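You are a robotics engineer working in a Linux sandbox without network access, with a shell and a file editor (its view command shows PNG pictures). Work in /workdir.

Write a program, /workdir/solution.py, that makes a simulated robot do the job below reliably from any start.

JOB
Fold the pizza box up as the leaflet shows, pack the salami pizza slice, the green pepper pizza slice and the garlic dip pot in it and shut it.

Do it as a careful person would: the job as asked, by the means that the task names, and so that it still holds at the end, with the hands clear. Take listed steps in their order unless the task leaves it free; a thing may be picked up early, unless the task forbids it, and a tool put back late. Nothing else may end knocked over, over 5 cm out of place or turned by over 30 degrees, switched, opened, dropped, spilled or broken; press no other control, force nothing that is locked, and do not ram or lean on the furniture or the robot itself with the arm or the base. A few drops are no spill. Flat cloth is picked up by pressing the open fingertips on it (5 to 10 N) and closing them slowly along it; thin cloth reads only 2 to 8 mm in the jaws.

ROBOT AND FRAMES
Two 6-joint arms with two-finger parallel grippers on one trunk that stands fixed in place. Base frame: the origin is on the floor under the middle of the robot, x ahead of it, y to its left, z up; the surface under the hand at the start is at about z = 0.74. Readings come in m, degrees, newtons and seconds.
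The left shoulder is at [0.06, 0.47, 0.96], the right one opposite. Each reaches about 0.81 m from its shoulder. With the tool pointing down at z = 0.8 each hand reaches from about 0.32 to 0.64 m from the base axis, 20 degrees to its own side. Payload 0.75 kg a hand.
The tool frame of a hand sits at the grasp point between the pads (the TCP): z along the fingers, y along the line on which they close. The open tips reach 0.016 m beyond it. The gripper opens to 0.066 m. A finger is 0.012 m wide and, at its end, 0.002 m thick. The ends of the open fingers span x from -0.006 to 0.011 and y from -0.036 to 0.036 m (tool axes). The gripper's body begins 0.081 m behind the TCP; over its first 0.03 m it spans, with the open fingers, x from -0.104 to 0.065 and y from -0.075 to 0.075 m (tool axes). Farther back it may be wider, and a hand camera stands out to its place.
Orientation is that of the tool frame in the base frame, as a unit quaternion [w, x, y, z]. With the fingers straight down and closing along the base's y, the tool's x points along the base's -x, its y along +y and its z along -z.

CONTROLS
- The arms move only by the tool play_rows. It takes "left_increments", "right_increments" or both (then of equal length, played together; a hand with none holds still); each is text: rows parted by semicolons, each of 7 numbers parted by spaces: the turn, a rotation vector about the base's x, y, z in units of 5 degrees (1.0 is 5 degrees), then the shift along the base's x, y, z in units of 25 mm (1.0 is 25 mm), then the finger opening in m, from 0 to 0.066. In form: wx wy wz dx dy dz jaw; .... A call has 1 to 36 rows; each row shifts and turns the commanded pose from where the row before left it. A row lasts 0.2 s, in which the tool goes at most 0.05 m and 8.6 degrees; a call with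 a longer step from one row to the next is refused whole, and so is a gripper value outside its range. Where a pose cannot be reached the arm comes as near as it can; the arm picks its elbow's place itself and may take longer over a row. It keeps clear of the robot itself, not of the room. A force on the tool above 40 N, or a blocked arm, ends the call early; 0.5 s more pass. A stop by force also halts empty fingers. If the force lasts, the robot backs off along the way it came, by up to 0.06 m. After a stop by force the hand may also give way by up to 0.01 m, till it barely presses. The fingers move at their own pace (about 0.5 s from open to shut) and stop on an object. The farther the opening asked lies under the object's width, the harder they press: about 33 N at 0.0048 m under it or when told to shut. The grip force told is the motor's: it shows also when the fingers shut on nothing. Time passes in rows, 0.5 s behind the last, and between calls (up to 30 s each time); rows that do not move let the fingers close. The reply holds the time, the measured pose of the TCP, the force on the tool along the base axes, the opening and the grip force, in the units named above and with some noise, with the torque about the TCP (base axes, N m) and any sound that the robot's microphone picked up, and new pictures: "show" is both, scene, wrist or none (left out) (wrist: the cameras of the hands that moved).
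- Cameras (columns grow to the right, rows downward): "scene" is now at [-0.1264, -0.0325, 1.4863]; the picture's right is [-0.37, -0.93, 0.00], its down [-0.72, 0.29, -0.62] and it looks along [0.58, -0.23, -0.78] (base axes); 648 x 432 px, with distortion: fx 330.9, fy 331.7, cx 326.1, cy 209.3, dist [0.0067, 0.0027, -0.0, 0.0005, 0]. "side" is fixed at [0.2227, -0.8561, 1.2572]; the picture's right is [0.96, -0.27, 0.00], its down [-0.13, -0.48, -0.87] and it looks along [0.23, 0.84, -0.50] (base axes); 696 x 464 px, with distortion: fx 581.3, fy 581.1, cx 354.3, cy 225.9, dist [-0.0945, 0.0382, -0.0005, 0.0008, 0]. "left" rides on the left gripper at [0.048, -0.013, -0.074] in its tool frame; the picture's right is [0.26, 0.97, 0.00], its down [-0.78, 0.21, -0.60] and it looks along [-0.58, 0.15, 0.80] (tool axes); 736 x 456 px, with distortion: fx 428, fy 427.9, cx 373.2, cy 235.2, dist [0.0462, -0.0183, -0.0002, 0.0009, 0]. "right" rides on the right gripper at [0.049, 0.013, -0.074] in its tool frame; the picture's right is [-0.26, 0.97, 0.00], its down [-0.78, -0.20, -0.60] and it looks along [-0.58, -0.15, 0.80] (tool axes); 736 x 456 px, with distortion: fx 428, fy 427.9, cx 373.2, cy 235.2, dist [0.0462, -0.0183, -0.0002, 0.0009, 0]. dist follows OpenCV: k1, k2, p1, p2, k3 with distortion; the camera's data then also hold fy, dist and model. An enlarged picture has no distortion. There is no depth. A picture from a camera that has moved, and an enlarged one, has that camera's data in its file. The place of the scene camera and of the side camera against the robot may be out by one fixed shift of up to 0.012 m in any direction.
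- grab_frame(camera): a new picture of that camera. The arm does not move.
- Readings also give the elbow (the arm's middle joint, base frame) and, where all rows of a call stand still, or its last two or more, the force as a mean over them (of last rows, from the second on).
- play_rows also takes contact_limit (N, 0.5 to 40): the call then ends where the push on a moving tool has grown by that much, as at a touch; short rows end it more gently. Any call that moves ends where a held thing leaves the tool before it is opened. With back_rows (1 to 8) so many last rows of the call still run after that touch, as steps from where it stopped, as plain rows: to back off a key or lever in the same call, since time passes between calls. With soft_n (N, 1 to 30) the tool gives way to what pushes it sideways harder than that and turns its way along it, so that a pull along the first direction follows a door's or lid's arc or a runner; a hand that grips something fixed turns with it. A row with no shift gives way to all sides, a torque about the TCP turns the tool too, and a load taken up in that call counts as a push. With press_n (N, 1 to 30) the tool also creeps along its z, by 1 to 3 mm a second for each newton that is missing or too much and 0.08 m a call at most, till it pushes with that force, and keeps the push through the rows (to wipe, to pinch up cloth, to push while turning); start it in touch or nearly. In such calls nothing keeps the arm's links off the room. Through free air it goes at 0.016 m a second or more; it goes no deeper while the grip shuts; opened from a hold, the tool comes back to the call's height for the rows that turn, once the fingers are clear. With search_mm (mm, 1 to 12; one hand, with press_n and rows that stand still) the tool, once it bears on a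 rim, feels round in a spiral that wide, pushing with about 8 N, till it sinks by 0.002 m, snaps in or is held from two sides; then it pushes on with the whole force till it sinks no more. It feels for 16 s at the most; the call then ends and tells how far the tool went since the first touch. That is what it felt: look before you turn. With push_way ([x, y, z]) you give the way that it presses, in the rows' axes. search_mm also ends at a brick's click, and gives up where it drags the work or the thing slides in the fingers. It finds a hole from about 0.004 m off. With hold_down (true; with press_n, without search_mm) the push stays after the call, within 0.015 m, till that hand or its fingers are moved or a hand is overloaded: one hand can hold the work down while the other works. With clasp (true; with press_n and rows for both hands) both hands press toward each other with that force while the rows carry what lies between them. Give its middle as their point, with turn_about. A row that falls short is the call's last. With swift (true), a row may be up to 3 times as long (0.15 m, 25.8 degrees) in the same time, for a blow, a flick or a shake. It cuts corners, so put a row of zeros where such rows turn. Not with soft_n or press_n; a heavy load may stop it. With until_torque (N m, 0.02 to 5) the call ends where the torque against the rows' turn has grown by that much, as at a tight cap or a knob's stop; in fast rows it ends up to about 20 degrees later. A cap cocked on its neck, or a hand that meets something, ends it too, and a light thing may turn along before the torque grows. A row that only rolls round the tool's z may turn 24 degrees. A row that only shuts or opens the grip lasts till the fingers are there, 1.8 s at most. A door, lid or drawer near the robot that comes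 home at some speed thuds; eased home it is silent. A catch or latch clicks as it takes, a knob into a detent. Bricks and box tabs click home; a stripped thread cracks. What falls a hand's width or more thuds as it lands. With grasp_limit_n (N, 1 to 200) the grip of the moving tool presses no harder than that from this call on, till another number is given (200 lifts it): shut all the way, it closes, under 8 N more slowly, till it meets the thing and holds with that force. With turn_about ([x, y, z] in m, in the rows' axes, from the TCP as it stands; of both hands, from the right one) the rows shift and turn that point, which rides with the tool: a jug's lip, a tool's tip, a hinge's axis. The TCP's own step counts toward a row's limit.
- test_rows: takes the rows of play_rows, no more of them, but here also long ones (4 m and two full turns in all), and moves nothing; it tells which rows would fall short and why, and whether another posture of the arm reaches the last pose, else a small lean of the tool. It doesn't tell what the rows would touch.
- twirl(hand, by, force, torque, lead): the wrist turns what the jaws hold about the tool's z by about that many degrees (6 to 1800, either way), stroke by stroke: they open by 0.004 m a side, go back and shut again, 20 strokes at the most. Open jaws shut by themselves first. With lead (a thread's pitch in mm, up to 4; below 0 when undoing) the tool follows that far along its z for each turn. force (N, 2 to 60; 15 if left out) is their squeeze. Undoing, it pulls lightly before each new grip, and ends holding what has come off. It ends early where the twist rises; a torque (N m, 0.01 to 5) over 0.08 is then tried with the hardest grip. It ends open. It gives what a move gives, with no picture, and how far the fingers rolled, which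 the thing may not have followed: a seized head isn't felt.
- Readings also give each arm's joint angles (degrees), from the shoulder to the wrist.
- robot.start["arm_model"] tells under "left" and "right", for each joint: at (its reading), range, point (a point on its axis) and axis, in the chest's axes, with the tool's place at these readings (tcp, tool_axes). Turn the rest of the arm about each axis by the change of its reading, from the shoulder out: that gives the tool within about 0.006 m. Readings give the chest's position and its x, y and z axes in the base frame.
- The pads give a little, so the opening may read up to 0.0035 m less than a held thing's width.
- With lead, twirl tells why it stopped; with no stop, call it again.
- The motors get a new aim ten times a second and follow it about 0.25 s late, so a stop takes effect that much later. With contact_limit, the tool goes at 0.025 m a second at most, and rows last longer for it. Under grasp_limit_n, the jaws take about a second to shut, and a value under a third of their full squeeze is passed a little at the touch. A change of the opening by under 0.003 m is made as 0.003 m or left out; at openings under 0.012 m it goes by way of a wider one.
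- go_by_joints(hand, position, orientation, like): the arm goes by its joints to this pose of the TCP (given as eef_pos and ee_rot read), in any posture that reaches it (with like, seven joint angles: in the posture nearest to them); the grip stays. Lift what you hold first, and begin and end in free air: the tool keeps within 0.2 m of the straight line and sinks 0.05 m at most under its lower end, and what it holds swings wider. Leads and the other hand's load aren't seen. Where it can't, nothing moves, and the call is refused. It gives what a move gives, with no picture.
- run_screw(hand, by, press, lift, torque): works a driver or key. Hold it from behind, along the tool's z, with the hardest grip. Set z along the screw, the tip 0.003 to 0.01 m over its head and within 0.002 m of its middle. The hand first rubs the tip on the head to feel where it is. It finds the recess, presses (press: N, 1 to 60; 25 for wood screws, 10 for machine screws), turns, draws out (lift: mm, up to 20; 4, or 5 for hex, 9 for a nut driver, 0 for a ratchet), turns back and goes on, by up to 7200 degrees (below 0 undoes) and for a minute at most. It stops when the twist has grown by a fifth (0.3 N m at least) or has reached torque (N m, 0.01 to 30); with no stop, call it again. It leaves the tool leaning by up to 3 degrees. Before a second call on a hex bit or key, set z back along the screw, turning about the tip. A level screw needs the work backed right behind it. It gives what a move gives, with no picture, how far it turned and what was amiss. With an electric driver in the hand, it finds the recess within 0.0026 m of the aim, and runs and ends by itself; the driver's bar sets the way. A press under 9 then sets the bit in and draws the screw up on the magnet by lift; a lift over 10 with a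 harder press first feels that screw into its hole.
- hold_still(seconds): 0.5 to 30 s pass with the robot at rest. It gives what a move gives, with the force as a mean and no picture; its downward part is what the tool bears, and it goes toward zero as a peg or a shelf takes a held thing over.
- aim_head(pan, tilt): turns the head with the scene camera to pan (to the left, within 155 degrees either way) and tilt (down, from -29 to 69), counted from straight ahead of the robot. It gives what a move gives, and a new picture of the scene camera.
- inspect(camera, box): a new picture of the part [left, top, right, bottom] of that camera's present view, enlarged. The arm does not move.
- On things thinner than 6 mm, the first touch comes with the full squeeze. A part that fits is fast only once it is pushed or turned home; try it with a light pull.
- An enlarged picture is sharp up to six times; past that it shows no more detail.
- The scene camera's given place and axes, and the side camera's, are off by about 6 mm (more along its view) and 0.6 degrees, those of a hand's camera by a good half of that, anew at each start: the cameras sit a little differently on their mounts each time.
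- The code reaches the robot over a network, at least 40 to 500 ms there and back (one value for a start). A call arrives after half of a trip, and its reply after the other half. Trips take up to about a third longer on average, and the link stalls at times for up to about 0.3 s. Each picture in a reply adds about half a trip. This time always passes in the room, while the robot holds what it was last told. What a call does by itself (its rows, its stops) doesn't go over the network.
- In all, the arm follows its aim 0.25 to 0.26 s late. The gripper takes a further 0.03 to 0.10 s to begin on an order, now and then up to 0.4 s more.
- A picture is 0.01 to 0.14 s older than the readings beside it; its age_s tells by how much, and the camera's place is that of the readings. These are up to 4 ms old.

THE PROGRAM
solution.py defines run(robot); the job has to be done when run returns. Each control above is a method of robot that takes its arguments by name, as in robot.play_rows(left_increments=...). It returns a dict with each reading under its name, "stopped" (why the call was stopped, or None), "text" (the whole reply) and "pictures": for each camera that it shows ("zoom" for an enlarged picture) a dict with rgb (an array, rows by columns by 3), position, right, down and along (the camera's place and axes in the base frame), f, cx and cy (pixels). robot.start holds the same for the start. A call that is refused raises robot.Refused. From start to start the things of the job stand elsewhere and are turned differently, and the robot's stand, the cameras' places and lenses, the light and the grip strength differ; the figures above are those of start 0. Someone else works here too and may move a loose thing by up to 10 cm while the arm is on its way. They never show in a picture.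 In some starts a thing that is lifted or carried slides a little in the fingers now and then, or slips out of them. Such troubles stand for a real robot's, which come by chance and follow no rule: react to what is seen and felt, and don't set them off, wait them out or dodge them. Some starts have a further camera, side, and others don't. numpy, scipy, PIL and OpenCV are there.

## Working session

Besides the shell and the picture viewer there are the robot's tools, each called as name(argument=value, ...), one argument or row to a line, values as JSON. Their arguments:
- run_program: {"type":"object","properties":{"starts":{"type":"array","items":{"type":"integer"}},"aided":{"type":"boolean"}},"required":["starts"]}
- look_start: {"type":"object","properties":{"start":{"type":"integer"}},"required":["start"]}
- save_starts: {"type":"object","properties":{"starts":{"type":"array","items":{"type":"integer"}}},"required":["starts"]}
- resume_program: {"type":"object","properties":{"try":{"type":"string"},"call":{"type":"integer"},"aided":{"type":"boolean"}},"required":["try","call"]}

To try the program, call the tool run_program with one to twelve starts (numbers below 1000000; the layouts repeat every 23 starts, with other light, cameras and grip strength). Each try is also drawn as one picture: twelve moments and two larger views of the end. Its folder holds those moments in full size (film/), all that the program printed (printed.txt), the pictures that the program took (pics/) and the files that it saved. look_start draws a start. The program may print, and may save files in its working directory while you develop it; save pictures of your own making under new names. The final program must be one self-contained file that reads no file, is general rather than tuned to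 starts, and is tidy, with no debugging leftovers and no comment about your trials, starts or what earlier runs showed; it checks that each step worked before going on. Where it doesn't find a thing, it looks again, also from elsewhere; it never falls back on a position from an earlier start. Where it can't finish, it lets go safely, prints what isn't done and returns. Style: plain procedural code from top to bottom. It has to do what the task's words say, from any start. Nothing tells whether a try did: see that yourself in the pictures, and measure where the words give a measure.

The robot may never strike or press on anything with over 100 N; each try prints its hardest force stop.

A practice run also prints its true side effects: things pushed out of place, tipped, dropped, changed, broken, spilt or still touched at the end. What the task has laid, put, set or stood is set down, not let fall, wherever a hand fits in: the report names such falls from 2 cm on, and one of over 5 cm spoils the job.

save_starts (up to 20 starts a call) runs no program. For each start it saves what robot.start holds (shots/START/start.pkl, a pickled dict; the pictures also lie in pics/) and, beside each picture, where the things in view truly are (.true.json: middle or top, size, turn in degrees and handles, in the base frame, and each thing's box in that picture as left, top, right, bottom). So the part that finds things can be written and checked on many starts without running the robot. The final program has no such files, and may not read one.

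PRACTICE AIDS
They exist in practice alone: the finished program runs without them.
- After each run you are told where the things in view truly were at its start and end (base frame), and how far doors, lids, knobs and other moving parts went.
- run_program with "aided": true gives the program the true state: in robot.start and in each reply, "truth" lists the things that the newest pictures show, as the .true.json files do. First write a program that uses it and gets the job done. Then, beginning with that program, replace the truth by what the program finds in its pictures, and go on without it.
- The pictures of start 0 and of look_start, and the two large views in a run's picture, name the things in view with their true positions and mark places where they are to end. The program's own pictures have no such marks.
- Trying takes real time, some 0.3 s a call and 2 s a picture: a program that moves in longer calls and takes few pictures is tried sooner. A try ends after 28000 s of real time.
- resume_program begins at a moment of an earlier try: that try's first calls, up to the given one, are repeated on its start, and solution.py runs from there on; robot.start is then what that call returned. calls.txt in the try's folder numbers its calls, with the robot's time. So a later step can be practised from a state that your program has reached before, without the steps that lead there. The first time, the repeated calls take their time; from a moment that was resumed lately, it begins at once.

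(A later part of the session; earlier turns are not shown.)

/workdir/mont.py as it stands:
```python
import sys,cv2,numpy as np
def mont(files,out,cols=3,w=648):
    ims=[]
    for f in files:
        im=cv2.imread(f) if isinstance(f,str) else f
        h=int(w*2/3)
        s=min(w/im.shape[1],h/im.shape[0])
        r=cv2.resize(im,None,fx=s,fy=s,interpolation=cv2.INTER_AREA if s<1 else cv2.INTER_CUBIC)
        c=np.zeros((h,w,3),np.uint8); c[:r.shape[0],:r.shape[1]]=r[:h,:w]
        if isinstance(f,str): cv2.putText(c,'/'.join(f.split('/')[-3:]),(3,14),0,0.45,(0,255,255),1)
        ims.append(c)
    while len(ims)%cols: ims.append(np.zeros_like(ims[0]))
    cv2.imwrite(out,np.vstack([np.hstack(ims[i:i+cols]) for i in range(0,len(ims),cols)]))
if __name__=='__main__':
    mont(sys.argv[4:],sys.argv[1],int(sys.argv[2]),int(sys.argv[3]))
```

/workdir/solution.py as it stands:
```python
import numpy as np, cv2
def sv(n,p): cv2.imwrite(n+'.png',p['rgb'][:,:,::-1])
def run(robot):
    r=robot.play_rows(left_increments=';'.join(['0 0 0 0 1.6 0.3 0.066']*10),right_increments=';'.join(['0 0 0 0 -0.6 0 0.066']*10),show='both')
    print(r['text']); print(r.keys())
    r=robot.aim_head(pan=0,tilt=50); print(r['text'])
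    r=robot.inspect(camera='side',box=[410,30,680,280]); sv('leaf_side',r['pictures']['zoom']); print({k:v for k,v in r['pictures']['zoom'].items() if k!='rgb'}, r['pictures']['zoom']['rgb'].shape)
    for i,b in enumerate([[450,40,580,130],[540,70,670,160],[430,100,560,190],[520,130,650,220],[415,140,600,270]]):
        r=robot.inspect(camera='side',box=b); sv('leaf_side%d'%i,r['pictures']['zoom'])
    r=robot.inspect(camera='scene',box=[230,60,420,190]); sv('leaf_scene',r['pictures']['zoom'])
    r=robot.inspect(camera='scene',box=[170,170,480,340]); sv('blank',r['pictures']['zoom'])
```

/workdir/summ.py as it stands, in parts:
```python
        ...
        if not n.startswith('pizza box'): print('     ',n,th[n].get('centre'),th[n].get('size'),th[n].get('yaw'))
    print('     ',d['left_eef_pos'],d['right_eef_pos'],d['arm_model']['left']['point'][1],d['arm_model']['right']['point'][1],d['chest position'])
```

```bash
mkdir -p /workdir/dev; cd /workdir/dev; cat > lib0.py <<'E'
import numpy as np, cv2, pickle
from scipy.spatial.transform import Rotation as Rot
G={}
LOG=[]
def rv(v): return Rot.from_rotvec(v).as_matrix()
def Rx(a): return rv([np.radians(a),0,0])
def Ry(a): return rv([0,np.radians(a),0])
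def Rz(a): return rv([0,0,np.radians(a)])
DOWN=np.diag([-1.,1.,-1.])
def qmat(q): return Rot.from_quat([q[1],q[2],q[3],q[0]]).as_matrix()
def rotvec(R): return Rot.from_matrix(R).as_rotvec()
def note(*a):
    with open('log.txt','a') as f: print(*a,file=f)
def call(name,tag='',**kw):
    r=getattr(G['robot'],name)(**kw)
    G['n']+=1
    if 'left_eef_pos' in r: G['S']=r
    d={k:v for k,v in r.items() if k!='pictures'}
    d['pictures']={c:{k:v for k,v in p.items() if k!='rgb'} for c,p in r.get('pictures',{}).items()}
    d.update(n=G['n'],name=name,tag=tag,kw=kw,cmd={h:(G['cmd'][h][0].copy(),G['cmd'][h][1].copy()) for h in G['cmd']})
    LOG.append(d)
    if r.get('stopped'): note(G['n'],tag,'STOP',r['stopped'])
    return r
def pose(h): return np.array(G['S'][h+'_eef_pos']),qmat(G['S'][h+'_ee_rot'])
def init(robot):
    G.update(robot=robot,S=robot.start,n=0)
    G['cmd']={h:pose(h) for h in('left','right')}
    G['jaw']={h:min(0.066,max(0,robot.start[h+'_finger_gap'])) for h in('left','right')}
    LOG.append({k:v for k,v in robot.start.items() if k!='pictures'})
def dump(): pickle.dump(LOG,open('log.pkl','wb'))
def line(a,b,step=0.03,turn=7,n=None):
    (p0,R0),(p1,R1)=a,b
    w=rotvec(R1@R0.T)
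    if n is None: n=max(1,int(np.ceil(max(np.linalg.norm(p1-p0)/step,np.degrees(np.linalg.norm(w))/turn))))
    return [(p0+(p1-p0)*k/n,rv(w*k/n)@R0) for k in range(1,n+1)]
def play(paths,tag='',**kw):
    n=max(len(p) for p in paths.values())
    for i in range(0,n,36):
        a={}
        for h,path in paths.items():
            rows=[]
            for k in range(i,min(n,i+36)):
                e=path[min(k,len(path)-1)]
                p0,R0=G['cmd'][h]
                if len(e)>2: G['jaw'][h]=e[2]
                rows.append(' '.join('%.4f'%x for x in [*np.degrees(rotvec(e[1]@R0.T))/5,*(e[0]-p0)/0.025,G['jaw'][h]]))
                G['cmd'][h]=(np.array(e[0]),e[1])
            a[h+'_increments']=';'.join(rows)
        k2=dict(kw)
        if i+36<n: k2.pop('show',None)
        r=call('play_rows',tag,**a,**k2)
        if r['stopped']: break
    return r
def go(h,p,R,jaw=None,step=0.03,turn=7,tag='',**kw):
    if jaw is not None: G['jaw'][h]=jaw
    return play({h:line(G['cmd'][h],(np.array(p,float),R),step,turn)},tag,**kw)
def truth(r=None): return {t['name']:t for t in (r or G['S'])['truth']}
def run(robot):
    init(robot)
    try: main(robot)
    finally: dump()
E
cat > e1.py <<'E'
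def main(robot):
    G['jaw']={'left':0.066,'right':0.066}
    play({'left':line(G['cmd']['left'],(np.array([0.3,0.42,1.0]),DOWN)),'right':line(G['cmd']['right'],(np.array([0.3,-0.45,1.0]),DOWN))})
    call('aim_head',pan=0,tilt=55)
    for b in [[170,140,480,345],[200,170,308,242],[200,230,308,302],[280,170,388,242],[280,230,388,302],[360,170,468,242],[360,230,468,302]]:
        call('inspect',camera='scene',box=b)
    L=[([0.36,0.20,0.90],0,0,0),([0.36,0.10,0.86],0,0,0),([0.42,0.22,0.84],-45,0,0),([0.43,0.25,0.86],-90,0,0),([0.43,0.15,0.80],-90,0,0),
       ([0.53,0.15,0.84],-150,0,0),([0.43,0.2,0.80],-90,-25,0),([0.33,0.12,0.80],0,0,30),([0.33,0.12,0.80],0,0,-30),([0.35,0.12,0.80],0,-30,0),([0.40,0.12,0.80],0,25,0),([0.40,0.05,0.82],70,0,0),([0.33,0.12,0.80],-90,0,40),([0.5,0.12,0.80],-90,0,-40),([0.36,0.20,0.90],0,0,0)]
    for p,y,a,b in L:
        go('left',p,Rz(y)@Ry(a)@Rx(b)@DOWN,tag='cal')
        call('hold_still',seconds=0.5); call('grab_frame','cal',camera='left')
    go('left',[0.3,0.42,1.0],DOWN)
    L=[([0.36,-0.15,0.90],0,0,0),([0.36,-0.10,0.86],0,0,0),([0.40,-0.2,0.84],45,0,0),([0.43,-0.22,0.86],90,0,0),([0.43,-0.12,0.80],90,0,0),
       ([0.50,-0.12,0.84],140,0,0),([0.43,-0.02,0.80],90,-25,0),([0.33,-0.1,0.80],0,0,30),([0.33,-0.1,0.80],0,0,-30),([0.35,-0.1,0.80],0,-30,0),([0.38,-0.12,0.80],0,25,0),([0.40,-0.05,0.82],-70,0,0),([0.33,-0.12,0.80],90,0,-40),([0.45,-0.12,0.80],90,0,30),([0.36,-0.15,0.90],0,0,0)]
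    for p,y,a,b in L:
        go('right',p,Rz(y)@Ry(a)@Rx(b)@DOWN,tag='cal')
        call('hold_still',seconds=0.5); call('grab_frame','cal',camera='right')
    go('right',[0.36,-0.15,0.90],DOWN,jaw=0.03,show='wrist');go('right',[0.36,-0.15,0.90],DOWN,jaw=0.0,show='wrist')
    go('left',[0.3,0.42,0.9],DOWN,jaw=0.03,show='wrist');go('left',[0.3,0.42,0.9],DOWN,jaw=0.0,show='wrist')
E
cat lib0.py e1.py > ../solution.py
```

```text
(no output)
```

run_program(
  starts=[15],
  aided=true,
)

```text
start 15: the program ran to its end; ended at 160 s after 104 calls; force stops 0; side effects: none; picture: runs/004_start15/film.png
truly, at the start (base frame, m): pizza box middle [0.431, 0.124, 0.741], turned 178.0 degrees; salami pizza slice middle [0.611, -0.359, 0.762], turned 92.0 degrees; pizza box inside top [0.431, 0.122, 0.743], turned 178.0 degrees; green pepper pizza slice middle [0.526, -0.368, 0.762], turned 101.0 degrees; garlic dip pot middle [0.439, -0.378, 0.763], turned -83.0 degrees; pizza board middle [0.526, -0.368, 0.746], turned -83.0 degrees; pizza box right back ear middle [0.311, 0.007, 0.741], turned to 0.0 degrees (shut 90.0, open 0.0); pizza box right side middle [0.315, 0.127, 0.741], turned to 0.0 degrees (shut 90.0, open 0.0); pizza box back wall middle [0.427, 0.003, 0.741], turned to -0.0 degrees (shut 90.0, open 0.0); pizza box lid flap middle [0.421, -0.225, 0.741], turned to 0.0 degrees (shut 90.0, open 0.0); pizza box right lid wing middle [0.318, -0.114, 0.741], turned to 0.0 degrees (shut 90.0, open 0.0); pizza box lid middle [0.424, -0.113, 0.741], turned to 0.0 degrees (shut 90.0, open 0.0); pizza box right front ear middle [0.319, 0.25, 0.741], turned to -0.0 degrees (shut 90.0, open 0.0); pizza box left back ear middle [0.543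, 0.0, 0.741], turned to 0.0 degrees (shut 90.0, open 0.0); pizza box left side middle [0.547, 0.12, 0.741], turned to 0.0 degrees (shut 90.0, open 0.0); pizza box front wall middle [0.435, 0.245, 0.741], turned to -0.0 degrees (shut 90.0, open 0.0)
truly, at the end (base frame, m): pizza box middle [0.431, 0.124, 0.741], turned 178.0 degrees; salami pizza slice middle [0.611, -0.359, 0.762], turned 92.0 degrees; pizza box inside top [0.431, 0.122, 0.743], turned 178.0 degrees; green pepper pizza slice middle [0.526, -0.368, 0.762], turned 101.0 degrees; garlic dip pot middle [0.439, -0.378, 0.763], turned -83.0 degrees; pizza box right lid wing middle [0.318, -0.114, 0.741], turned to 0.0 degrees (shut 90.0, open 0.0); pizza box lid middle [0.424, -0.113, 0.741], turned to 0.0 degrees (shut 90.0, open 0.0); pizza box lid flap middle [0.421, -0.225, 0.741], turned to 0.0 degrees (shut 90.0, open 0.0); pizza box left lid wing middle [0.53, -0.12, 0.741], turned to 0.0 degrees (shut 90.0, open 0.0); pizza box right back ear middle [0.311, 0.007, 0.741], turned to 0.0 degrees (shut 90.0, open 0.0); pizza box back wall middle [0.427, 0.003, 0.741], turned to -0.0 degrees (shut 90.0, open 0.0); pizza box right front ear middle [0.319, 0.25, 0.741], turned to -0.0 degrees (shut 90.0, open 0.0); pizza box inner wall middle [0.436, 0.3, 0.741], turned to 0.0 degrees (shut 90.0, open 0.0); pizza box wall top middle [0.436, 0.273, 0.741], turned to -0.0 degrees (shut 90.0, open 0.0); pizza box left back ear middle [0.543, 0.0, 0.741], turned to 0.0 degrees (shut 90.0, open 0.0); pizza box front wall middle [0.435, 0.245, 0.741], turned to -0.0 degrees (shut 90.0, open 0.0)
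truly, parts that move: pizza box right back ear turns from 90 (shut) to 0 (open) degrees: 0 at the start, 0 to 0 on the way, 0 at the end; pizza box right side turns from 90 (shut) to 0 (open) degrees: 0 at the start, 0 to 0 on the way, 0 at the end; pizza box back wall turns from 90 (shut) to 0 (open) degrees: -0 at the start, -0 to -0 on the way, -0 at the end; pizza box lid flap turns from 90 (shut) to 0 (open) degrees: 0 at the start, 0 to 0 on the way, 0 at the end; pizza box right lid wing turns from 90 (shut) to 0 (open) degrees: 0 at the start, 0 to 0 on the way, 0 at the end; pizza box lid turns from 90 (shut) to 0 (open) degrees: 0 at the start, 0 to 0 on the way, 0 at the end; pizza box right front ear turns from 90 (shut) to 0 (open) degrees: -0 at the start, -0 to -0 on the way, -0 at the end; pizza box left back ear turns from 90 (shut) to 0 (open) degrees: 0 at the start, 0 to 0 on the way, 0 at the end
```

```bash
cd /workdir/runs/004_start15; ls pics | tr '\n' ' '; cat log.txt; python3 - <<'E'
import pickle,numpy as np
from scipy.spatial.transform import Rotation as Rot
L=pickle.load(open('log.pkl','rb'))
def qmat(q): return Rot.from_quat([q[1],q[2],q[3],q[0]]).as_matrix()
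np.set_printoptions(precision=1,suppress=True,linewidth=200)
for d in L[1:]:
    if d['name']=='grab_frame':
        h=d['kw']['camera']; p,R=d['cmd'][h]
        print(d['n'],h,p*1000,'dp',(np.array(d[h+'_eef_pos'])-p)*1000,'dR',np.degrees(Rot.from_matrix(qmat(d[h+'_ee_rot'])@R.T).as_rotvec()),d[h+'_joint angles'],d[h+'_ft_force'])
print(L[-1]['text'])
E
python3 ../../mont.py ../../m.png 4 480 $(ls pics/*_left.png | sed -n '2,9p;17,18p') $(ls pics/*_right.png | sed -n '2,9p;17,18p')
```

```text
000_left.json 000_left.png 000_right.json 000_right.png 000_scene.json 000_scene.png 000_side.json 000_side.png 002_scene.json 002_scene.png 003_zoom.json 003_zoom.png 004_zoom.json 004_zoom.png 005_zoom.json 005_zoom.png 006_zoom.json 006_zoom.png 007_zoom.json 007_zoom.png 008_zoom.json 008_zoom.png 009_zoom.json 009_zoom.png 013_left.json 013_left.png 016_left.json 016_left.png 020_left.json 020_left.png 024_left.json 024_left.png 027_left.json 027_left.png 031_left.json 031_left.png 035_left.json 035_left.png 039_left.json 039_left.png 043_left.json 043_left.png 046_left.json 046_left.png 050_left.json 050_left.png 054_left.json 054_left.png 058_left.json 058_left.png 062_left.json 062_left.png 066_left.json 066_left.png 071_right.json 071_right.png 074_right.json 074_right.png 078_right.json 078_right.png 082_right.json 082_right.png 085_right.json 085_right.png 089_right.json 089_right.png 093_right.json 093_right.png 097_right.json 097_right.png 100_right.json 100_right.png 104_right.json 104_right.png 107_right.json 107_right.png 111_right.json 111_right.png 115_right.json 115_right.png 118_right.json 118_right.png 122_right.json 122_right.png 123_right.json 123_right.png 124_right.json 124_right.png 125_left.json 125_left.png 126_left.json 126_left.png cat: log.txt: No such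 file or directory
Traceback (most recent call last):
  File "<stdin>", line 9, in <module>
KeyError: 'left_eef_pos'
```

View /workdir/m.png

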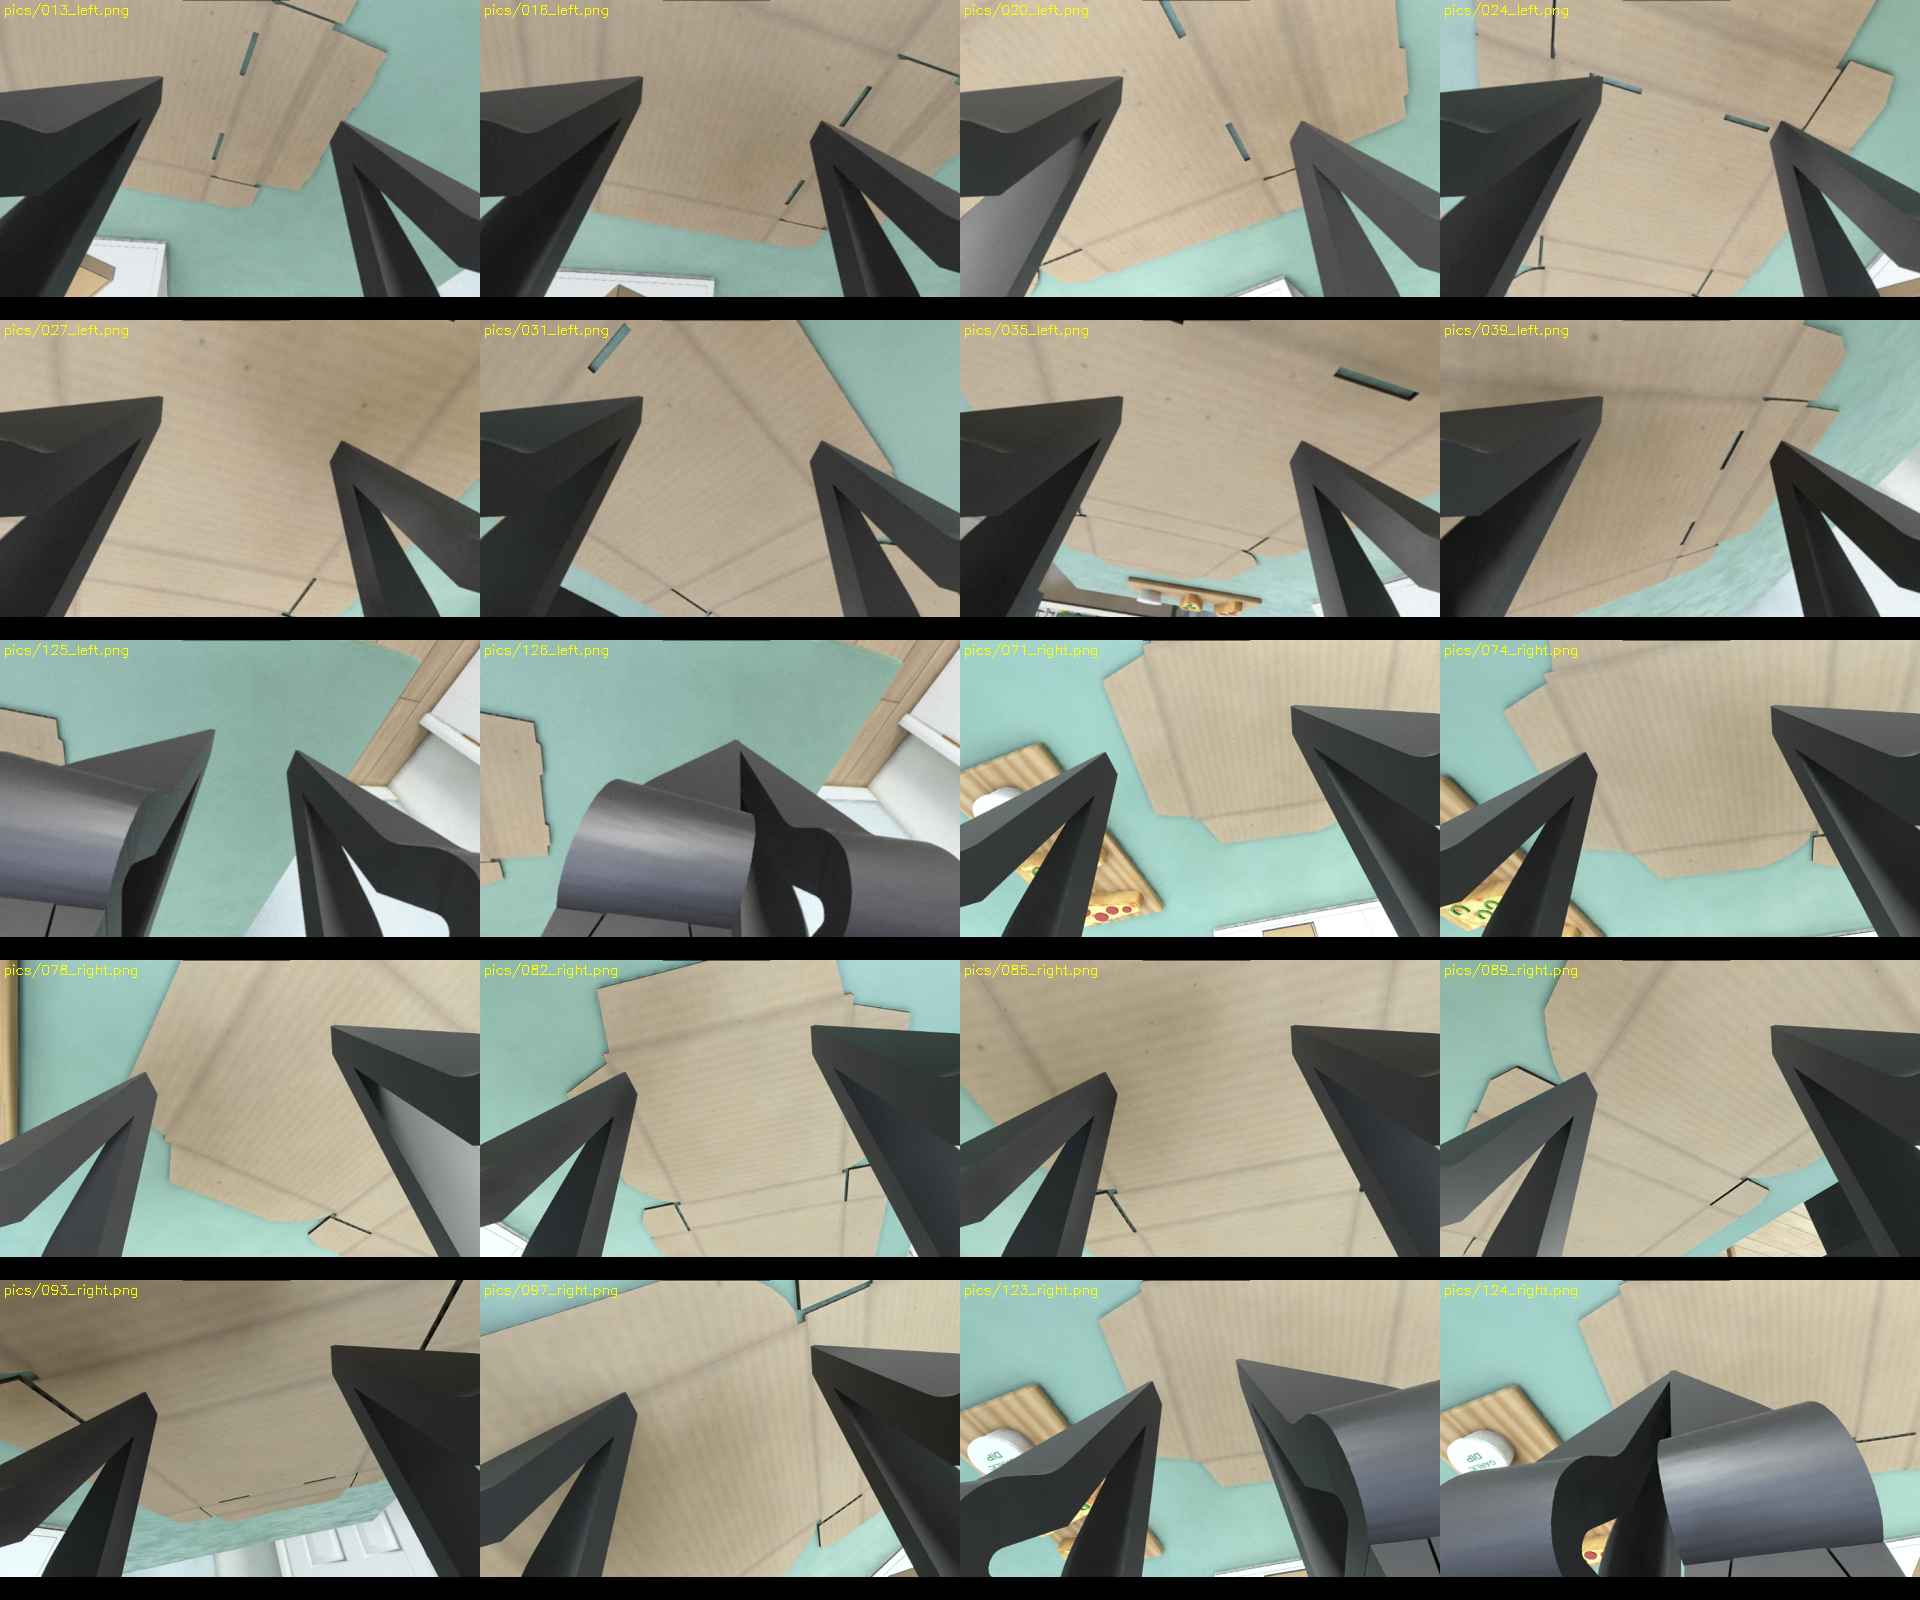

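```bash
cd /workdir/runs/004_start15; python3 - <<'E'
import pickle,numpy as np,json,cv2
from scipy.spatial.transform import Rotation as Rot
L=pickle.load(open('log.pkl','rb'))
def qmat(q): return Rot.from_quat([q[1],q[2],q[3],q[0]]).as_matrix()
np.set_printoptions(precision=1,suppress=True,linewidth=200)
for i,d in enumerate(L):
    if d.get('name')=='grab_frame':
        h=d['kw']['camera']; p,R=d['cmd'][h]; e=L[i-1]; e0=L[i-2]
        print(d['n'],h,p*1000,'dp',(np.array(e[h+'_eef_pos'])-p)*1000,(np.array(e[h+'_eef_pos'])-e0[h+'_eef_pos'])*1000,'dR',np.degrees(Rot.from_matrix(qmat(e[h+'_ee_rot'])@R.T).as_rotvec()),e[h+'_joint angles'],e[h+'_ft_force'])
print(L[12]['text'][:600], L[12].keys())
a=np.radians(-1.75); c=np.array([0.431,0.124,0.743])
R=np.array([[np.cos(a),-np.sin(a),0],[np.sin(a),np.cos(a),0],[0,0,1]])
s=3.0
ys=np.arange(230,-400,-1/s); xs=np.arange(170,-170,-1/s)
Y,X=np.meshgrid(ys,xs); P=np.stack([X,Y,0*X],-1)/1000@R.T+c
out=np.zeros(X.shape+(3,),np.uint8)
for k in range(3,10):
    j=json.load(open(f'pics/{k:03d}_zoom.json')); im=cv2.imread(f'pics/{k:03d}_zoom.png')
    d=P-j['position']; z=d@j['along']; u=j['f']*(d@j['right'])/z+j['cx']; v=j['f']*(d@j['down'])/z+j['cy']
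    w=cv2.remap(im,u.astype('f4'),v.astype('f4'),cv2.INTER_CUBIC); m=(u>2)&(v>2)&(u<im.shape[1]-3)&(v<im.shape[0]-3)
    out[m]=w[m]
cv2.imwrite('../../m.png',out)
E
```

```text
12 left [360. 200. 900.] dp [-2.8  5.5  4.3] [ 0.4 -0.6 -0.2] dR [-0.3  0.1  0.1] [41.5, 13.6, 0.0, 102.8, 0.5, 63.4, 41.4] [-6.2, 5.8, 0.2]
15 left [360. 100. 860.] dp [-1.7  5.7  3.6] [ 0.4 -0.4 -0.2] dR [-0.2 -0.   0.1] [50.6, 29.4, 0.0, 86.0, 0.2, 64.4, 50.6] [-5.8, 8.5, -0.3]
18 left [420. 220. 840.] dp [-3.2  0.6 -1.9] [-0.2  0.   0. ] dR [-0.4  1.7  0.1] [34.3, 26.7, 0.0, 96.4, 1.5, 58.1, -11.4] [8.3, -6.2, -2.3]
21 left [430. 250. 860.] dp [-4.4  0.2 -3. ] [-0.2  0.2  0.4] dR [0.1 3.  0.1] [30.3, 24.2, 0.0, 96.4, 1.6, 62.0, -60.4] [4.9, -2.9, -4.0]
24 left [430. 150. 800.] dp [-2.6  4.1  3.7] [ 0.7 -0.8  0. ] dR [-0.1  2.2 -0.2] [40.1, 38.4, 0.0, 82.6, 1.7, 60.6, -50.9] [-8.4, 7.6, 2.1]
27 left [530. 150. 840.] dp [-3.8  1.2  0.1] [1.2 0.6 0.4] dR [1.5 2.7 0.3] [34.3, 54.7, 0.0, 44.0, 0.2, 84.4, -115.5] [-16.7, 10.8, -0.2]
30 left [430. 200. 800.] dp [-4.7  0.5 -2.1] [-0.4  0.3 -0.1] dR [ 0.3  2.5 -1.3] [26.4, 30.6, 0.0, 103.6, 35.5, 42.8, -90.2] [9.3, -4.5, -4.6]
33 left [330. 120. 800.] dp [-0.7  5.8  4.3] [-0.1 -0.2  0.1] dR [-0.5 -0.2 -0.5] [58.8, 45.8, 0.0, 73.8, -15.1, 86.2, 62.8] [-5.4, 10.4, 2.2]
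36 left [330. 120. 800.] dp [-5.1  1.3 -0.5] [-0.4 -0.2  0.2] dR [-0.3  0.6  0.4] [42.9, 24.5, 0.0, 117.4, 54.7, 27.3, -3.8] [5.7, -5.9, -4.6]
39 left [350. 120. 800.] dp [-1.2  6.5  3.9] [ 0.8 -0.2  0.3] dR [-0.1 -0.  -0.4] [61.1, 27.2, 0.0, 110.7, -47.5, 36.1, 98.5] [-2.3, 7.0, 2.7]
42 left [400. 120. 800.] dp [-5.5  3.   3. ] [-0.4 -0.6 -0.2] dR [-0.2 -0.   0.6] [39.5, 50.3, 0.0, 63.7, 15.9, 85.7, 36.0] [-10.7, 8.8, 2.7]
45 left [400.  50. 820.] dp [-1.8  5.6  2.4] [ 0.8 -0.2  0.6] dR [ 1.5 -0.3  0. ] [51.2, 45.9, 0.0, 64.4, -1.3, 70.7, 121.7] [-9.3, 11.2, 0.9]
48 left [330. 120. 800.] dp [ 0.4  3.9 -0.5] [-0.1  0.   0.1] dR [0.8 2.2 0.3] [67.0, 28.5, 0.0, 113.9, -62.2, 40.1, 27.4] [2.7, -7.5, -5.9]
51 left [500. 120. 800.] dp [-37.3   2.3   1.3] [ 0.1 -0.1 -0.2] dR [  0.1 -13.7   0.2] [35.3, 70.4, 0.0, 24.2, 15.5, 106.7, -52.7] [-15.3, 10.6, 2.1]
54 left [360. 200. 900.] dp [-34.4   2.    0.8] [-0.5  1.   0.2] dR [15.7 -0.  -0.5] [50.5, 18.0, 0.0, 98.5, -10.2, 76.0, 53.5] [8.0, -6.9, -1.7]
58 right [ 360. -150.  900.] dp [ 0.2 -4.   2.1] [1.  1.2 0.6] dR [-0.6 -0.3  0.1] [46.8, 20.6, 0.0, 92.7, -0.6, 67.1, 46.8] [-5.2, -7.3, -1.0]
61 right [ 360. -100.  860.] dp [-0.8 -5.7 -0.4] [ 0.4  0.5 -0.2] dR [-0.9 -0.2  0.2] [50.9, 30.3, 0.0, 85.3, -0.7, 65.0, 50.9] [-5.4, -7.5, 1.0]
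64 right [ 400. -200.  840.] dp [-2.  -1.1 -5.9] [-0.2  0.   0.1] dR [-0.1  0.8 -0.2] [38.3, 26.3, 0.0, 97.9, 0.5, 56.6, -6.9] [6.1, 6.3, -3.1]
67 right [ 430. -220.  860.] dp [-4.  -1.4 -3.5] [0.4 0.2 0.4] dR [ 0.2  1.7 -0. ] [33.7, 26.1, 0.0, 93.3, 1.2, 62.0, -57.0] [-4.4, -2.2, -1.4]
70 right [ 430. -120.  800.] dp [-2.1 -5.5  0.1] [ 1.   1.  -0.3] dR [0.4 1.2 0.2] [42.7, 41.6, 0.0, 77.4, 1.2, 61.8, -48.1] [-9.0, -6.9, 2.8]
73 right [ 500. -120.  840.] dp [-2.2 -1.8 -1.4] [ 0.6 -0.2  0.4] dR [-0.4  2.5 -0.1] [38.1, 52.0, 0.0, 49.5, 1.1, 80.7, -102.0] [-13.5, -9.7, 0.4]
76 right [430. -20. 800.] dp [ -1.   -6.9 -13.5] [-0.1  0.1  0.3] dR [-0.5  1.7  0.4] [43.9, 47.4, 0.0, 72.8, 25.9, 46.7, -61.9] [9.7, 9.0, -5.5]
79 right [ 330. -100.  800.] dp [ 0.3 -5.5 -5.7] [-0.5 -0.3  0. ] dR [-1.3  0.  -0.5] [44.9, 26.9, 0.0, 113.4, 48.6, 26.8, 3.7] [6.4, 5.8, -6.6]
82 right [ 330. -100.  800.] dp [-0.2 -5.4  1.2] [0.4 0.2 0.2] dR [-0.7 -0.2  0.4] [60.1, 50.3, 0.0, 65.8, -15.0, 90.8, 63.1] [-5.9, -11.3, 2.6]
85 right [ 350. -100.  800.] dp [ 1.3 -5.6 -5.8] [-0.5  1.  -0.1] dR [-1.3 -0.3 -0.1] [62.6, 31.7, 0.0, 104.8, -46.0, 39.4, 97.6] [4.6, 7.6, -4.6]
88 right [ 380. -120.  800.] dp [-1.6 -3.8  0.3] [-0.4  0.4  0.3] dR [-0.8 -0.5 -0.3] [41.0, 48.0, 0.0, 68.6, 15.4, 83.0, 36.8] [-9.0, -6.8, 1.5]
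91 right [400. -50. 820.] dp [ 0.6 -5.  -1.2] [0.1 0.1 0. ] dR [-2.1  0.4  0.2] [51.0, 47.4, 0.0, 62.4, -1.0, 72.2, 121.0] [-6.0, -8.6, 1.6]
94 right [ 330. -120.  800.] dp [ 1.6 -5.1 -3.4] [-0.1 -0.2  0.2] dR [-0.3  1.   0.3] [67.1, 28.9, 0.0, 114.8, -65.6, 39.6, 30.6] [3.5, 7.4, -6.3]
97 right [ 450. -120.  800.] dp [-0.2 -2.   7.4] [1.9 2.2 6.4] dR [ 0.9  0.4 -0.4] [35.1, 69.2, 0.0, 26.7, 18.7, 108.2, -52.8] [-23.2, -17.0, 5.6]
100 right [ 360. -150.  900.] dp [ 2.6 -1.4 -5.3] [-0.1 -0.1  0.6] dR [-0.9  0.1 -0.1] [46.7, 22.0, 0.0, 91.9, -0.5, 66.9, 47.0] [7.4, 7.9, -1.6]
taken dict_keys(['stopped', 'text', 'taken', 'truth', 'pictures', 'n', 'name', 'tag', 'kw', 'cmd'])
```

View /workdir/m.png

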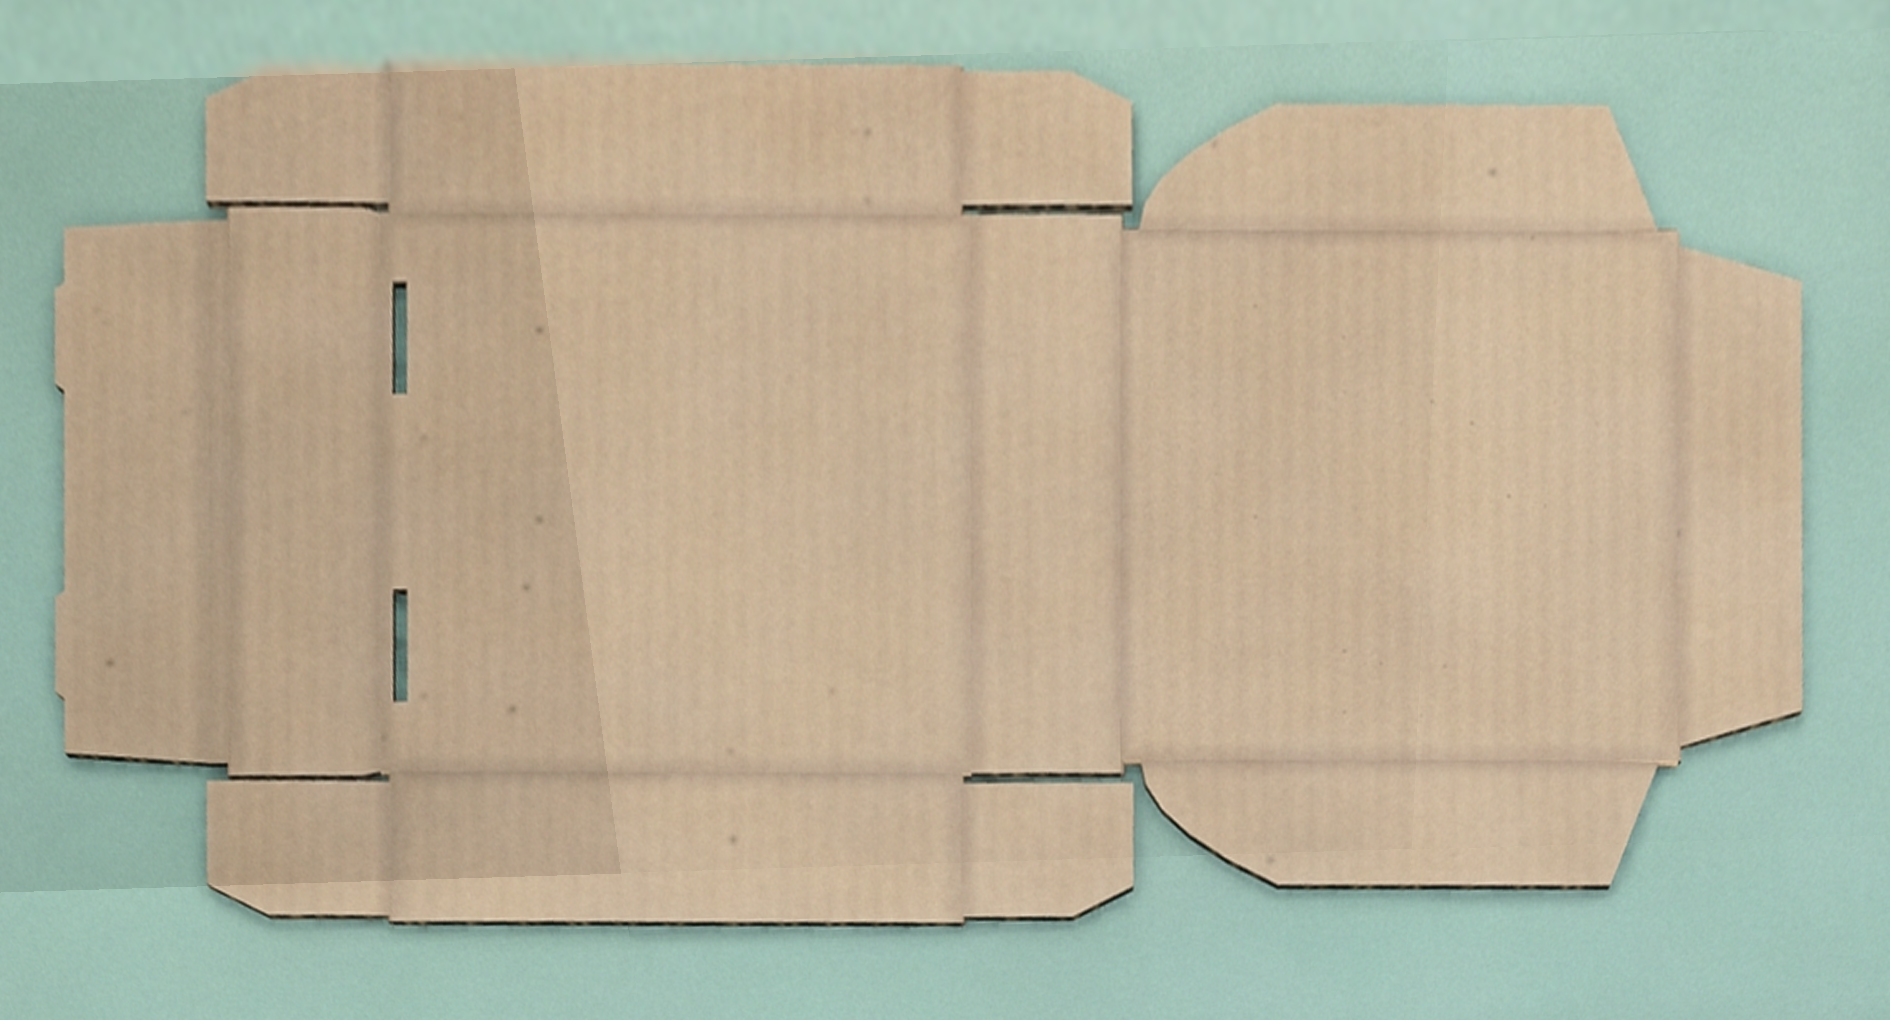

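```bash
cd /workdir/dev; cat > vis0.py <<'E'
import numpy as np,cv2,pickle,json,glob
from scipy.spatial.transform import Rotation as Rot
from scipy.optimize import least_squares
from scipy.spatial import cKDTree
np.set_printoptions(precision=2,suppress=True,linewidth=200)
def rv(v): return Rot.from_rotvec(v).as_matrix()
def qmat(q): return Rot.from_quat([q[1],q[2],q[3],q[0]]).as_matrix()
def rotvec(R): return Rot.from_matrix(R).as_rotvec()
HALF=[(0,200.2),(32,200.2),(34,203.1),(66,203.1),(68,200.2),(86,200.2),(89,146.8),(92.5,146.8),(92.5,96),(95,94),(95,153.5),(128.5,153.5),(138.8,133),(138.8,94),(140.6,94),(140.6,-94),(138.5,-94),(138.5,-130),(128.5,-149.3),(94.5,-149.3),(94.5,-94),(91.3,-96),(91.3,-146),(87.5,-146),(87.5,-152),(95,-153.5),(101,-156.5),(109,-163),(118.5,-176),(128,-197),(128,-305.5),(87.5,-321),(87.5,-328),(81.5,-329),(70.5,-368.3),(0,-368.3)]
OUT=np.array(HALF+[(-x,y) for x,y in HALF[-2:0:-1]])/1000
SL=[np.array([(s*32,88.2),(s*68.5,88.2),(s*68.5,92.8),(s*32,92.8)])[::s]/1000 for s in(1,-1)]
def samp(poly,d=0.0005):
    P=[];N=[]
    for a,b in zip(poly,np.roll(poly,-1,0)):
        L=np.linalg.norm(b-a);n=max(1,int(L/d));t=(np.arange(n)+.5)/n
        P.append(a+(b-a)*t[:,None]);N.append(np.tile([-(b-a)[1]/L,(b-a)[0]/L],(n,1)))
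    return np.vstack(P),np.vstack(N)
MP,MN=[np.vstack(x) for x in zip(*[samp(p) for p in [OUT]+SL])]
TREE=cKDTree(MP)
def K(c): return np.array([[c['f'],0,c['cx']],[0,c.get('fy',c['f']),c['cy']],[0,0,1.]])
def camR(c):
    R=np.array([c['right'],c['down'],c['along']]).T
    u,s,vt=np.linalg.svd(R);return u@vt
def rays(c,uv):
    x=cv2.undistortPoints(np.array(uv,float).reshape(-1,1,2),K(c),np.array(c.get('dist',np.zeros(5)),float)).reshape(-1,2)
    return np.c_[x,np.ones(len(x))]
def proj(c,P,p=None,R=None):
    if p is None: p,R=np.array(c['position']),camR(c)
    d=(np.array(P).reshape(-1,3)-p)@R
    return cv2.projectPoints(d,np.zeros(3),np.zeros(3),K(c),np.array(c.get('dist',np.zeros(5)),float))[0].reshape(-1,2)
def edges(rgb):
    f=cv2.GaussianBlur(rgb.astype('f4'),(0,0),0.8); r,g,b=f[...,0],f[...,1],f[...,2]
    m=((r-g)>0.02*(r+g))&(r>70)&(r>b*1.1)
    lvl=np.median((r-g)[m]); rl=np.median(r[m])
    m=((r-g)>0.35*lvl)&(r>0.55*rl)&(r>b*1.1)
    dark=cv2.morphologyEx((f.max(2)<0.62*rl).astype('u1'),cv2.MORPH_OPEN,np.ones((13,13),'u1'))
    dark=cv2.dilate(dark,np.ones((13,13),'u1'))
    m=m.astype('u1'); cs,_=cv2.findContours(m,cv2.RETR_LIST,cv2.CHAIN_APPROX_NONE)
    uv=np.vstack([c[:,0] for c in cs if len(c)>40]); H,W=m.shape
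    ok=(uv[:,0]>3)&(uv[:,1]>4)&(uv[:,0]<W-4)&(uv[:,1]<H-4)&(dark[uv[:,1],uv[:,0]]==0)
    return uv[ok][::2].astype(float)
def onplane(d,p,R,z=0.743):
    w=d@R.T; t=(z-p[2])/np.minimum(w[:,2],-1e-3); return p+w*t[:,None],t/np.maximum(-w[:,2],0.05)**.5
E
cat > cal1.py <<'E'
from vis0 import *
import sys
run=sys.argv[1]
L=pickle.load(open(run+'/log.pkl','rb'))
idx=[i for i,d in enumerate(L) if d.get('name')=='grab_frame']
fs=[f for f in sorted(glob.glob(run+'/pics/*_left.png')+glob.glob(run+'/pics/*_right.png')) if '/000_' not in f]
T={t['name']:t for d in L for t in d['truth']}
c0=np.array(T['pizza box']['centre']); dd=c0-T['pizza box lid flap']['centre']; a=np.arctan2(dd[1],dd[0])-np.pi/2
Rb=rv([0,0,a]); print(c0,np.degrees(a))
res=[];ims=[]
for i,f in zip(idx,fs):
    h=L[i]['kw']['camera']; c=L[i]['pictures'][h]; e=L[i-1]
    im=cv2.imread(f); uv=edges(im[:,:,::-1]); d=rays(c,uv); p0=np.array(c['position']);R0=camR(c)
    tp,tR=np.array(e[h+'_eef_pos']),qmat(e[h+'_ee_rot'])
    def cam(x): Q=rv(x[3:]); return tp+x[:3]+Q@(p0-tp),Q@R0
    def fun(x,s):
        P,t=onplane(d,*cam(x)); q=((P-c0)@Rb)[:,:2]; dist,j=TREE.query(q)
        r=np.where(dist<0.001,((q-MP[j])*MN[j]).sum(1),dist*np.sign(((q-MP[j])*MN[j]).sum(1)))/t*428
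        return np.r_[np.sign(r)*np.sqrt(np.log1p((r/s)**2)),x[:3]/0.01,x[3:]/0.07]
    best=None
    for k in range(4):
        x=np.r_[np.random.randn(3)*.004,np.random.randn(3)*.03]*(k>0)
        for s in(15,6,2.5,1.2): o=least_squares(fun,x,args=(s,),x_scale=[.001]*3+[.01]*3,diff_step=None,max_nfev=30); x=o.x
        if best is None or o.cost<best.cost: best=o
    x=best.x; sd=np.sqrt(np.diag(np.linalg.inv(best.jac.T@best.jac)))
    print(L[i]['n'],h,len(uv),'inl %.2f'%np.mean(abs(best.fun)<1),'dp',x[:3]*1000,'dR',np.degrees(x[3:]),'sd',sd[:3]*1000,np.degrees(sd[3:]))
    res.append(dict(h=h,x=x,H=best.jac.T@best.jac,e=e,c=c,inl=np.mean(abs(best.fun)<1),cmd=L[i]['cmd'][h]))
pickle.dump((res,L[0]['arm_model']),open(run+'/cal.pkl','wb'))
E
time python3 cal1.py ../runs/004_start15
```

```text
[0.43 0.12 0.74] -1.6412638129365775
12 left 541 inl 0.84 dp [ 0.38 -4.29  2.33] dR [ 1.93 -1.72  1.6 ] sd [0.32 0.32 0.44] [0.1  0.12 0.06]
15 left 430 inl 0.93 dp [ 0.08 -5.    0.18] dR [ 1.63 -2.13  1.43] sd [0.33 0.33 0.37] [0.06 0.1  0.09]
18 left 518 inl 0.90 dp [-3.2  -1.2   0.72] dR [ 2.13 -2.18  1.13] sd [0.22 0.11 0.18] [0.03 0.09 0.03]
21 left 709 inl 0.83 dp [-2.52  1.6   1.46] dR [ 2.3  -1.94  1.25] sd [0.05 0.11 0.07] [0.04 0.01 0.03]
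24 left 98 inl 1.00 dp [-3.77  0.77  0.25] dR [ 1.98 -2.52  1.31] sd [2.59 2.63 3.52] [0.55 0.59 0.68]
27 left 324 inl 0.97 dp [ 2.65  2.41 -0.79] dR [ 2.55 -1.73  2.19] sd [0.21 0.26 0.44] [0.1  0.11 0.06]
30 left 668 inl 0.12 dp [-22.44   3.39   0.63] dR [ 9.52 -4.66  0.69] sd [0.4  0.15 0.18] [0.03 0.09 0.1 ]
33 left 476 inl 0.99 dp [ 1.42 -6.62 -1.02] dR [ 1.47 -3.69  0.84] sd [0.23 0.32 0.22] [0.04 0.05 0.1 ]
36 left 354 inl 0.96 dp [-4.85  2.07  0.74] dR [2.1  0.1  0.56] sd [0.05 0.64 0.54] [0.18 0.08 0.06]
39 left 640 inl 0.43 dp [-4.6  -9.26  0.33] dR [-0.4  -1.48 -0.17] sd [0.53 0.53 0.53] [0.04 0.09 0.13]
42 left 183 inl 0.94 dp [ 0.43 -1.7  -3.05] dR [ 3.42 -1.72  1.41] sd [0.89 0.27 0.27] [0.04 0.32 0.23]
45 left 562 inl 0.88 dp [ 3.55 -5.82 -0.72] dR [ 1.64 -2.36  1.52] sd [0.15 0.2  0.09] [0.03 0.04 0.04]
48 left 571 inl 0.60 dp [-6.68 -2.66  0.01] dR [-0.86 -1.2  -0.62] sd [0.22 0.22 0.  ] [0.03 0.02 0.09]
51 left 115 inl 0.98 dp [-1.42 -1.16 -1.45] dR [ 3.8  -2.18  1.9 ] sd [1.21 0.81 0.38] [0.1  0.29 0.35]
54 left 502 inl 0.95 dp [ 1.06 -5.97  1.61] dR [ 1.74 -2.86  1.3 ] sd [0.24 0.32 0.52] [0.1  0.1  0.07]
58 right 650 inl 0.44 dp [ 1.39 -3.79  3.36] dR [0.03 1.85 0.97] sd [0.94 0.65 1.07] [0.14 0.34 0.14]
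61 right 493 inl 0.66 dp [ 3.24 -3.88  4.12] dR [-0.15  2.16  0.67] sd [0.37 0.37 0.37] [0.07 0.13 0.08]
64 right 401 inl 0.83 dp [ 0.78 -0.96  1.25] dR [0.49 1.31 0.56] sd [0.56 0.37 0.98] [0.14 0.24 0.13]
67 right 516 inl 0.85 dp [-0.03 -0.72  3.87] dR [1.2  2.19 0.76] sd [0.18 0.1  0.15] [0.05 0.06 0.03]
70 right 116 inl 0.97 dp [-0.27  2.01 -0.8 ] dR [0.45 0.51 0.47] sd [2.51 2.06 5.31] [0.73 1.07 0.81]
73 right 510 inl 0.64 dp [ 0.3  -3.46  4.57] dR [1.31 3.01 1.23] sd [0.2  0.22 0.36] [0.05 0.08 0.04]
76 right 382 inl 0.95 dp [ 1.61 -0.7   5.29] dR [1.47 1.61 0.95] sd [0.11 0.23 0.05] [0.01 0.04 0.06]
79 right 417 inl 0.77 dp [ 5.08 -0.11  7.41] dR [0.79 1.61 0.75] sd [0.05 0.42 0.5 ] [0.12 0.1  0.06]
82 right 478 inl 0.58 dp [ 3.55 -3.49  5.2 ] dR [-0.68  2.93  0.15] sd [0.34 0.61 0.74] [0.12 0.16 0.17]
85 right 580 inl 0.37 dp [ 8.49 -8.13  3.35] dR [-1.79  0.54 -1.09] sd [1.43 2.05 0.76] [0.18 0.24 0.51]
88 right 257 inl 0.33 dp [-36.35  19.78  36.83] dR [  2.36 -10.92  12.43] sd [0.89 0.86 0.52] [0.32 0.56 0.07]
91 right 506 inl 0.60 dp [ 3.37 -5.31  5.02] dR [-0.18  2.88  0.94] sd [0.84 0.33 0.49] [0.14 0.17 0.18]
94 right 532 inl 0.64 dp [ 5.4   3.36 -2.96] dR [-2.27 -2.01 -3.99] sd [0.21 0.15 0.01] [0.05 0.02 0.11]
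97 right 301 inl 0.83 dp [8.4  2.88 6.96] dR [1.25 4.38 3.02] sd [0.55 0.52 0.27] [0.09 0.18 0.13]
100 right 584 inl 0.50 dp [ 1.95 -3.41  3.95] dR [-0.    2.05  0.85] sd [0.91 0.66 1.01] [0.13 0.33 0.14]
real	0m19.328s
user	0m19.154s
sys	0m0.126s
```

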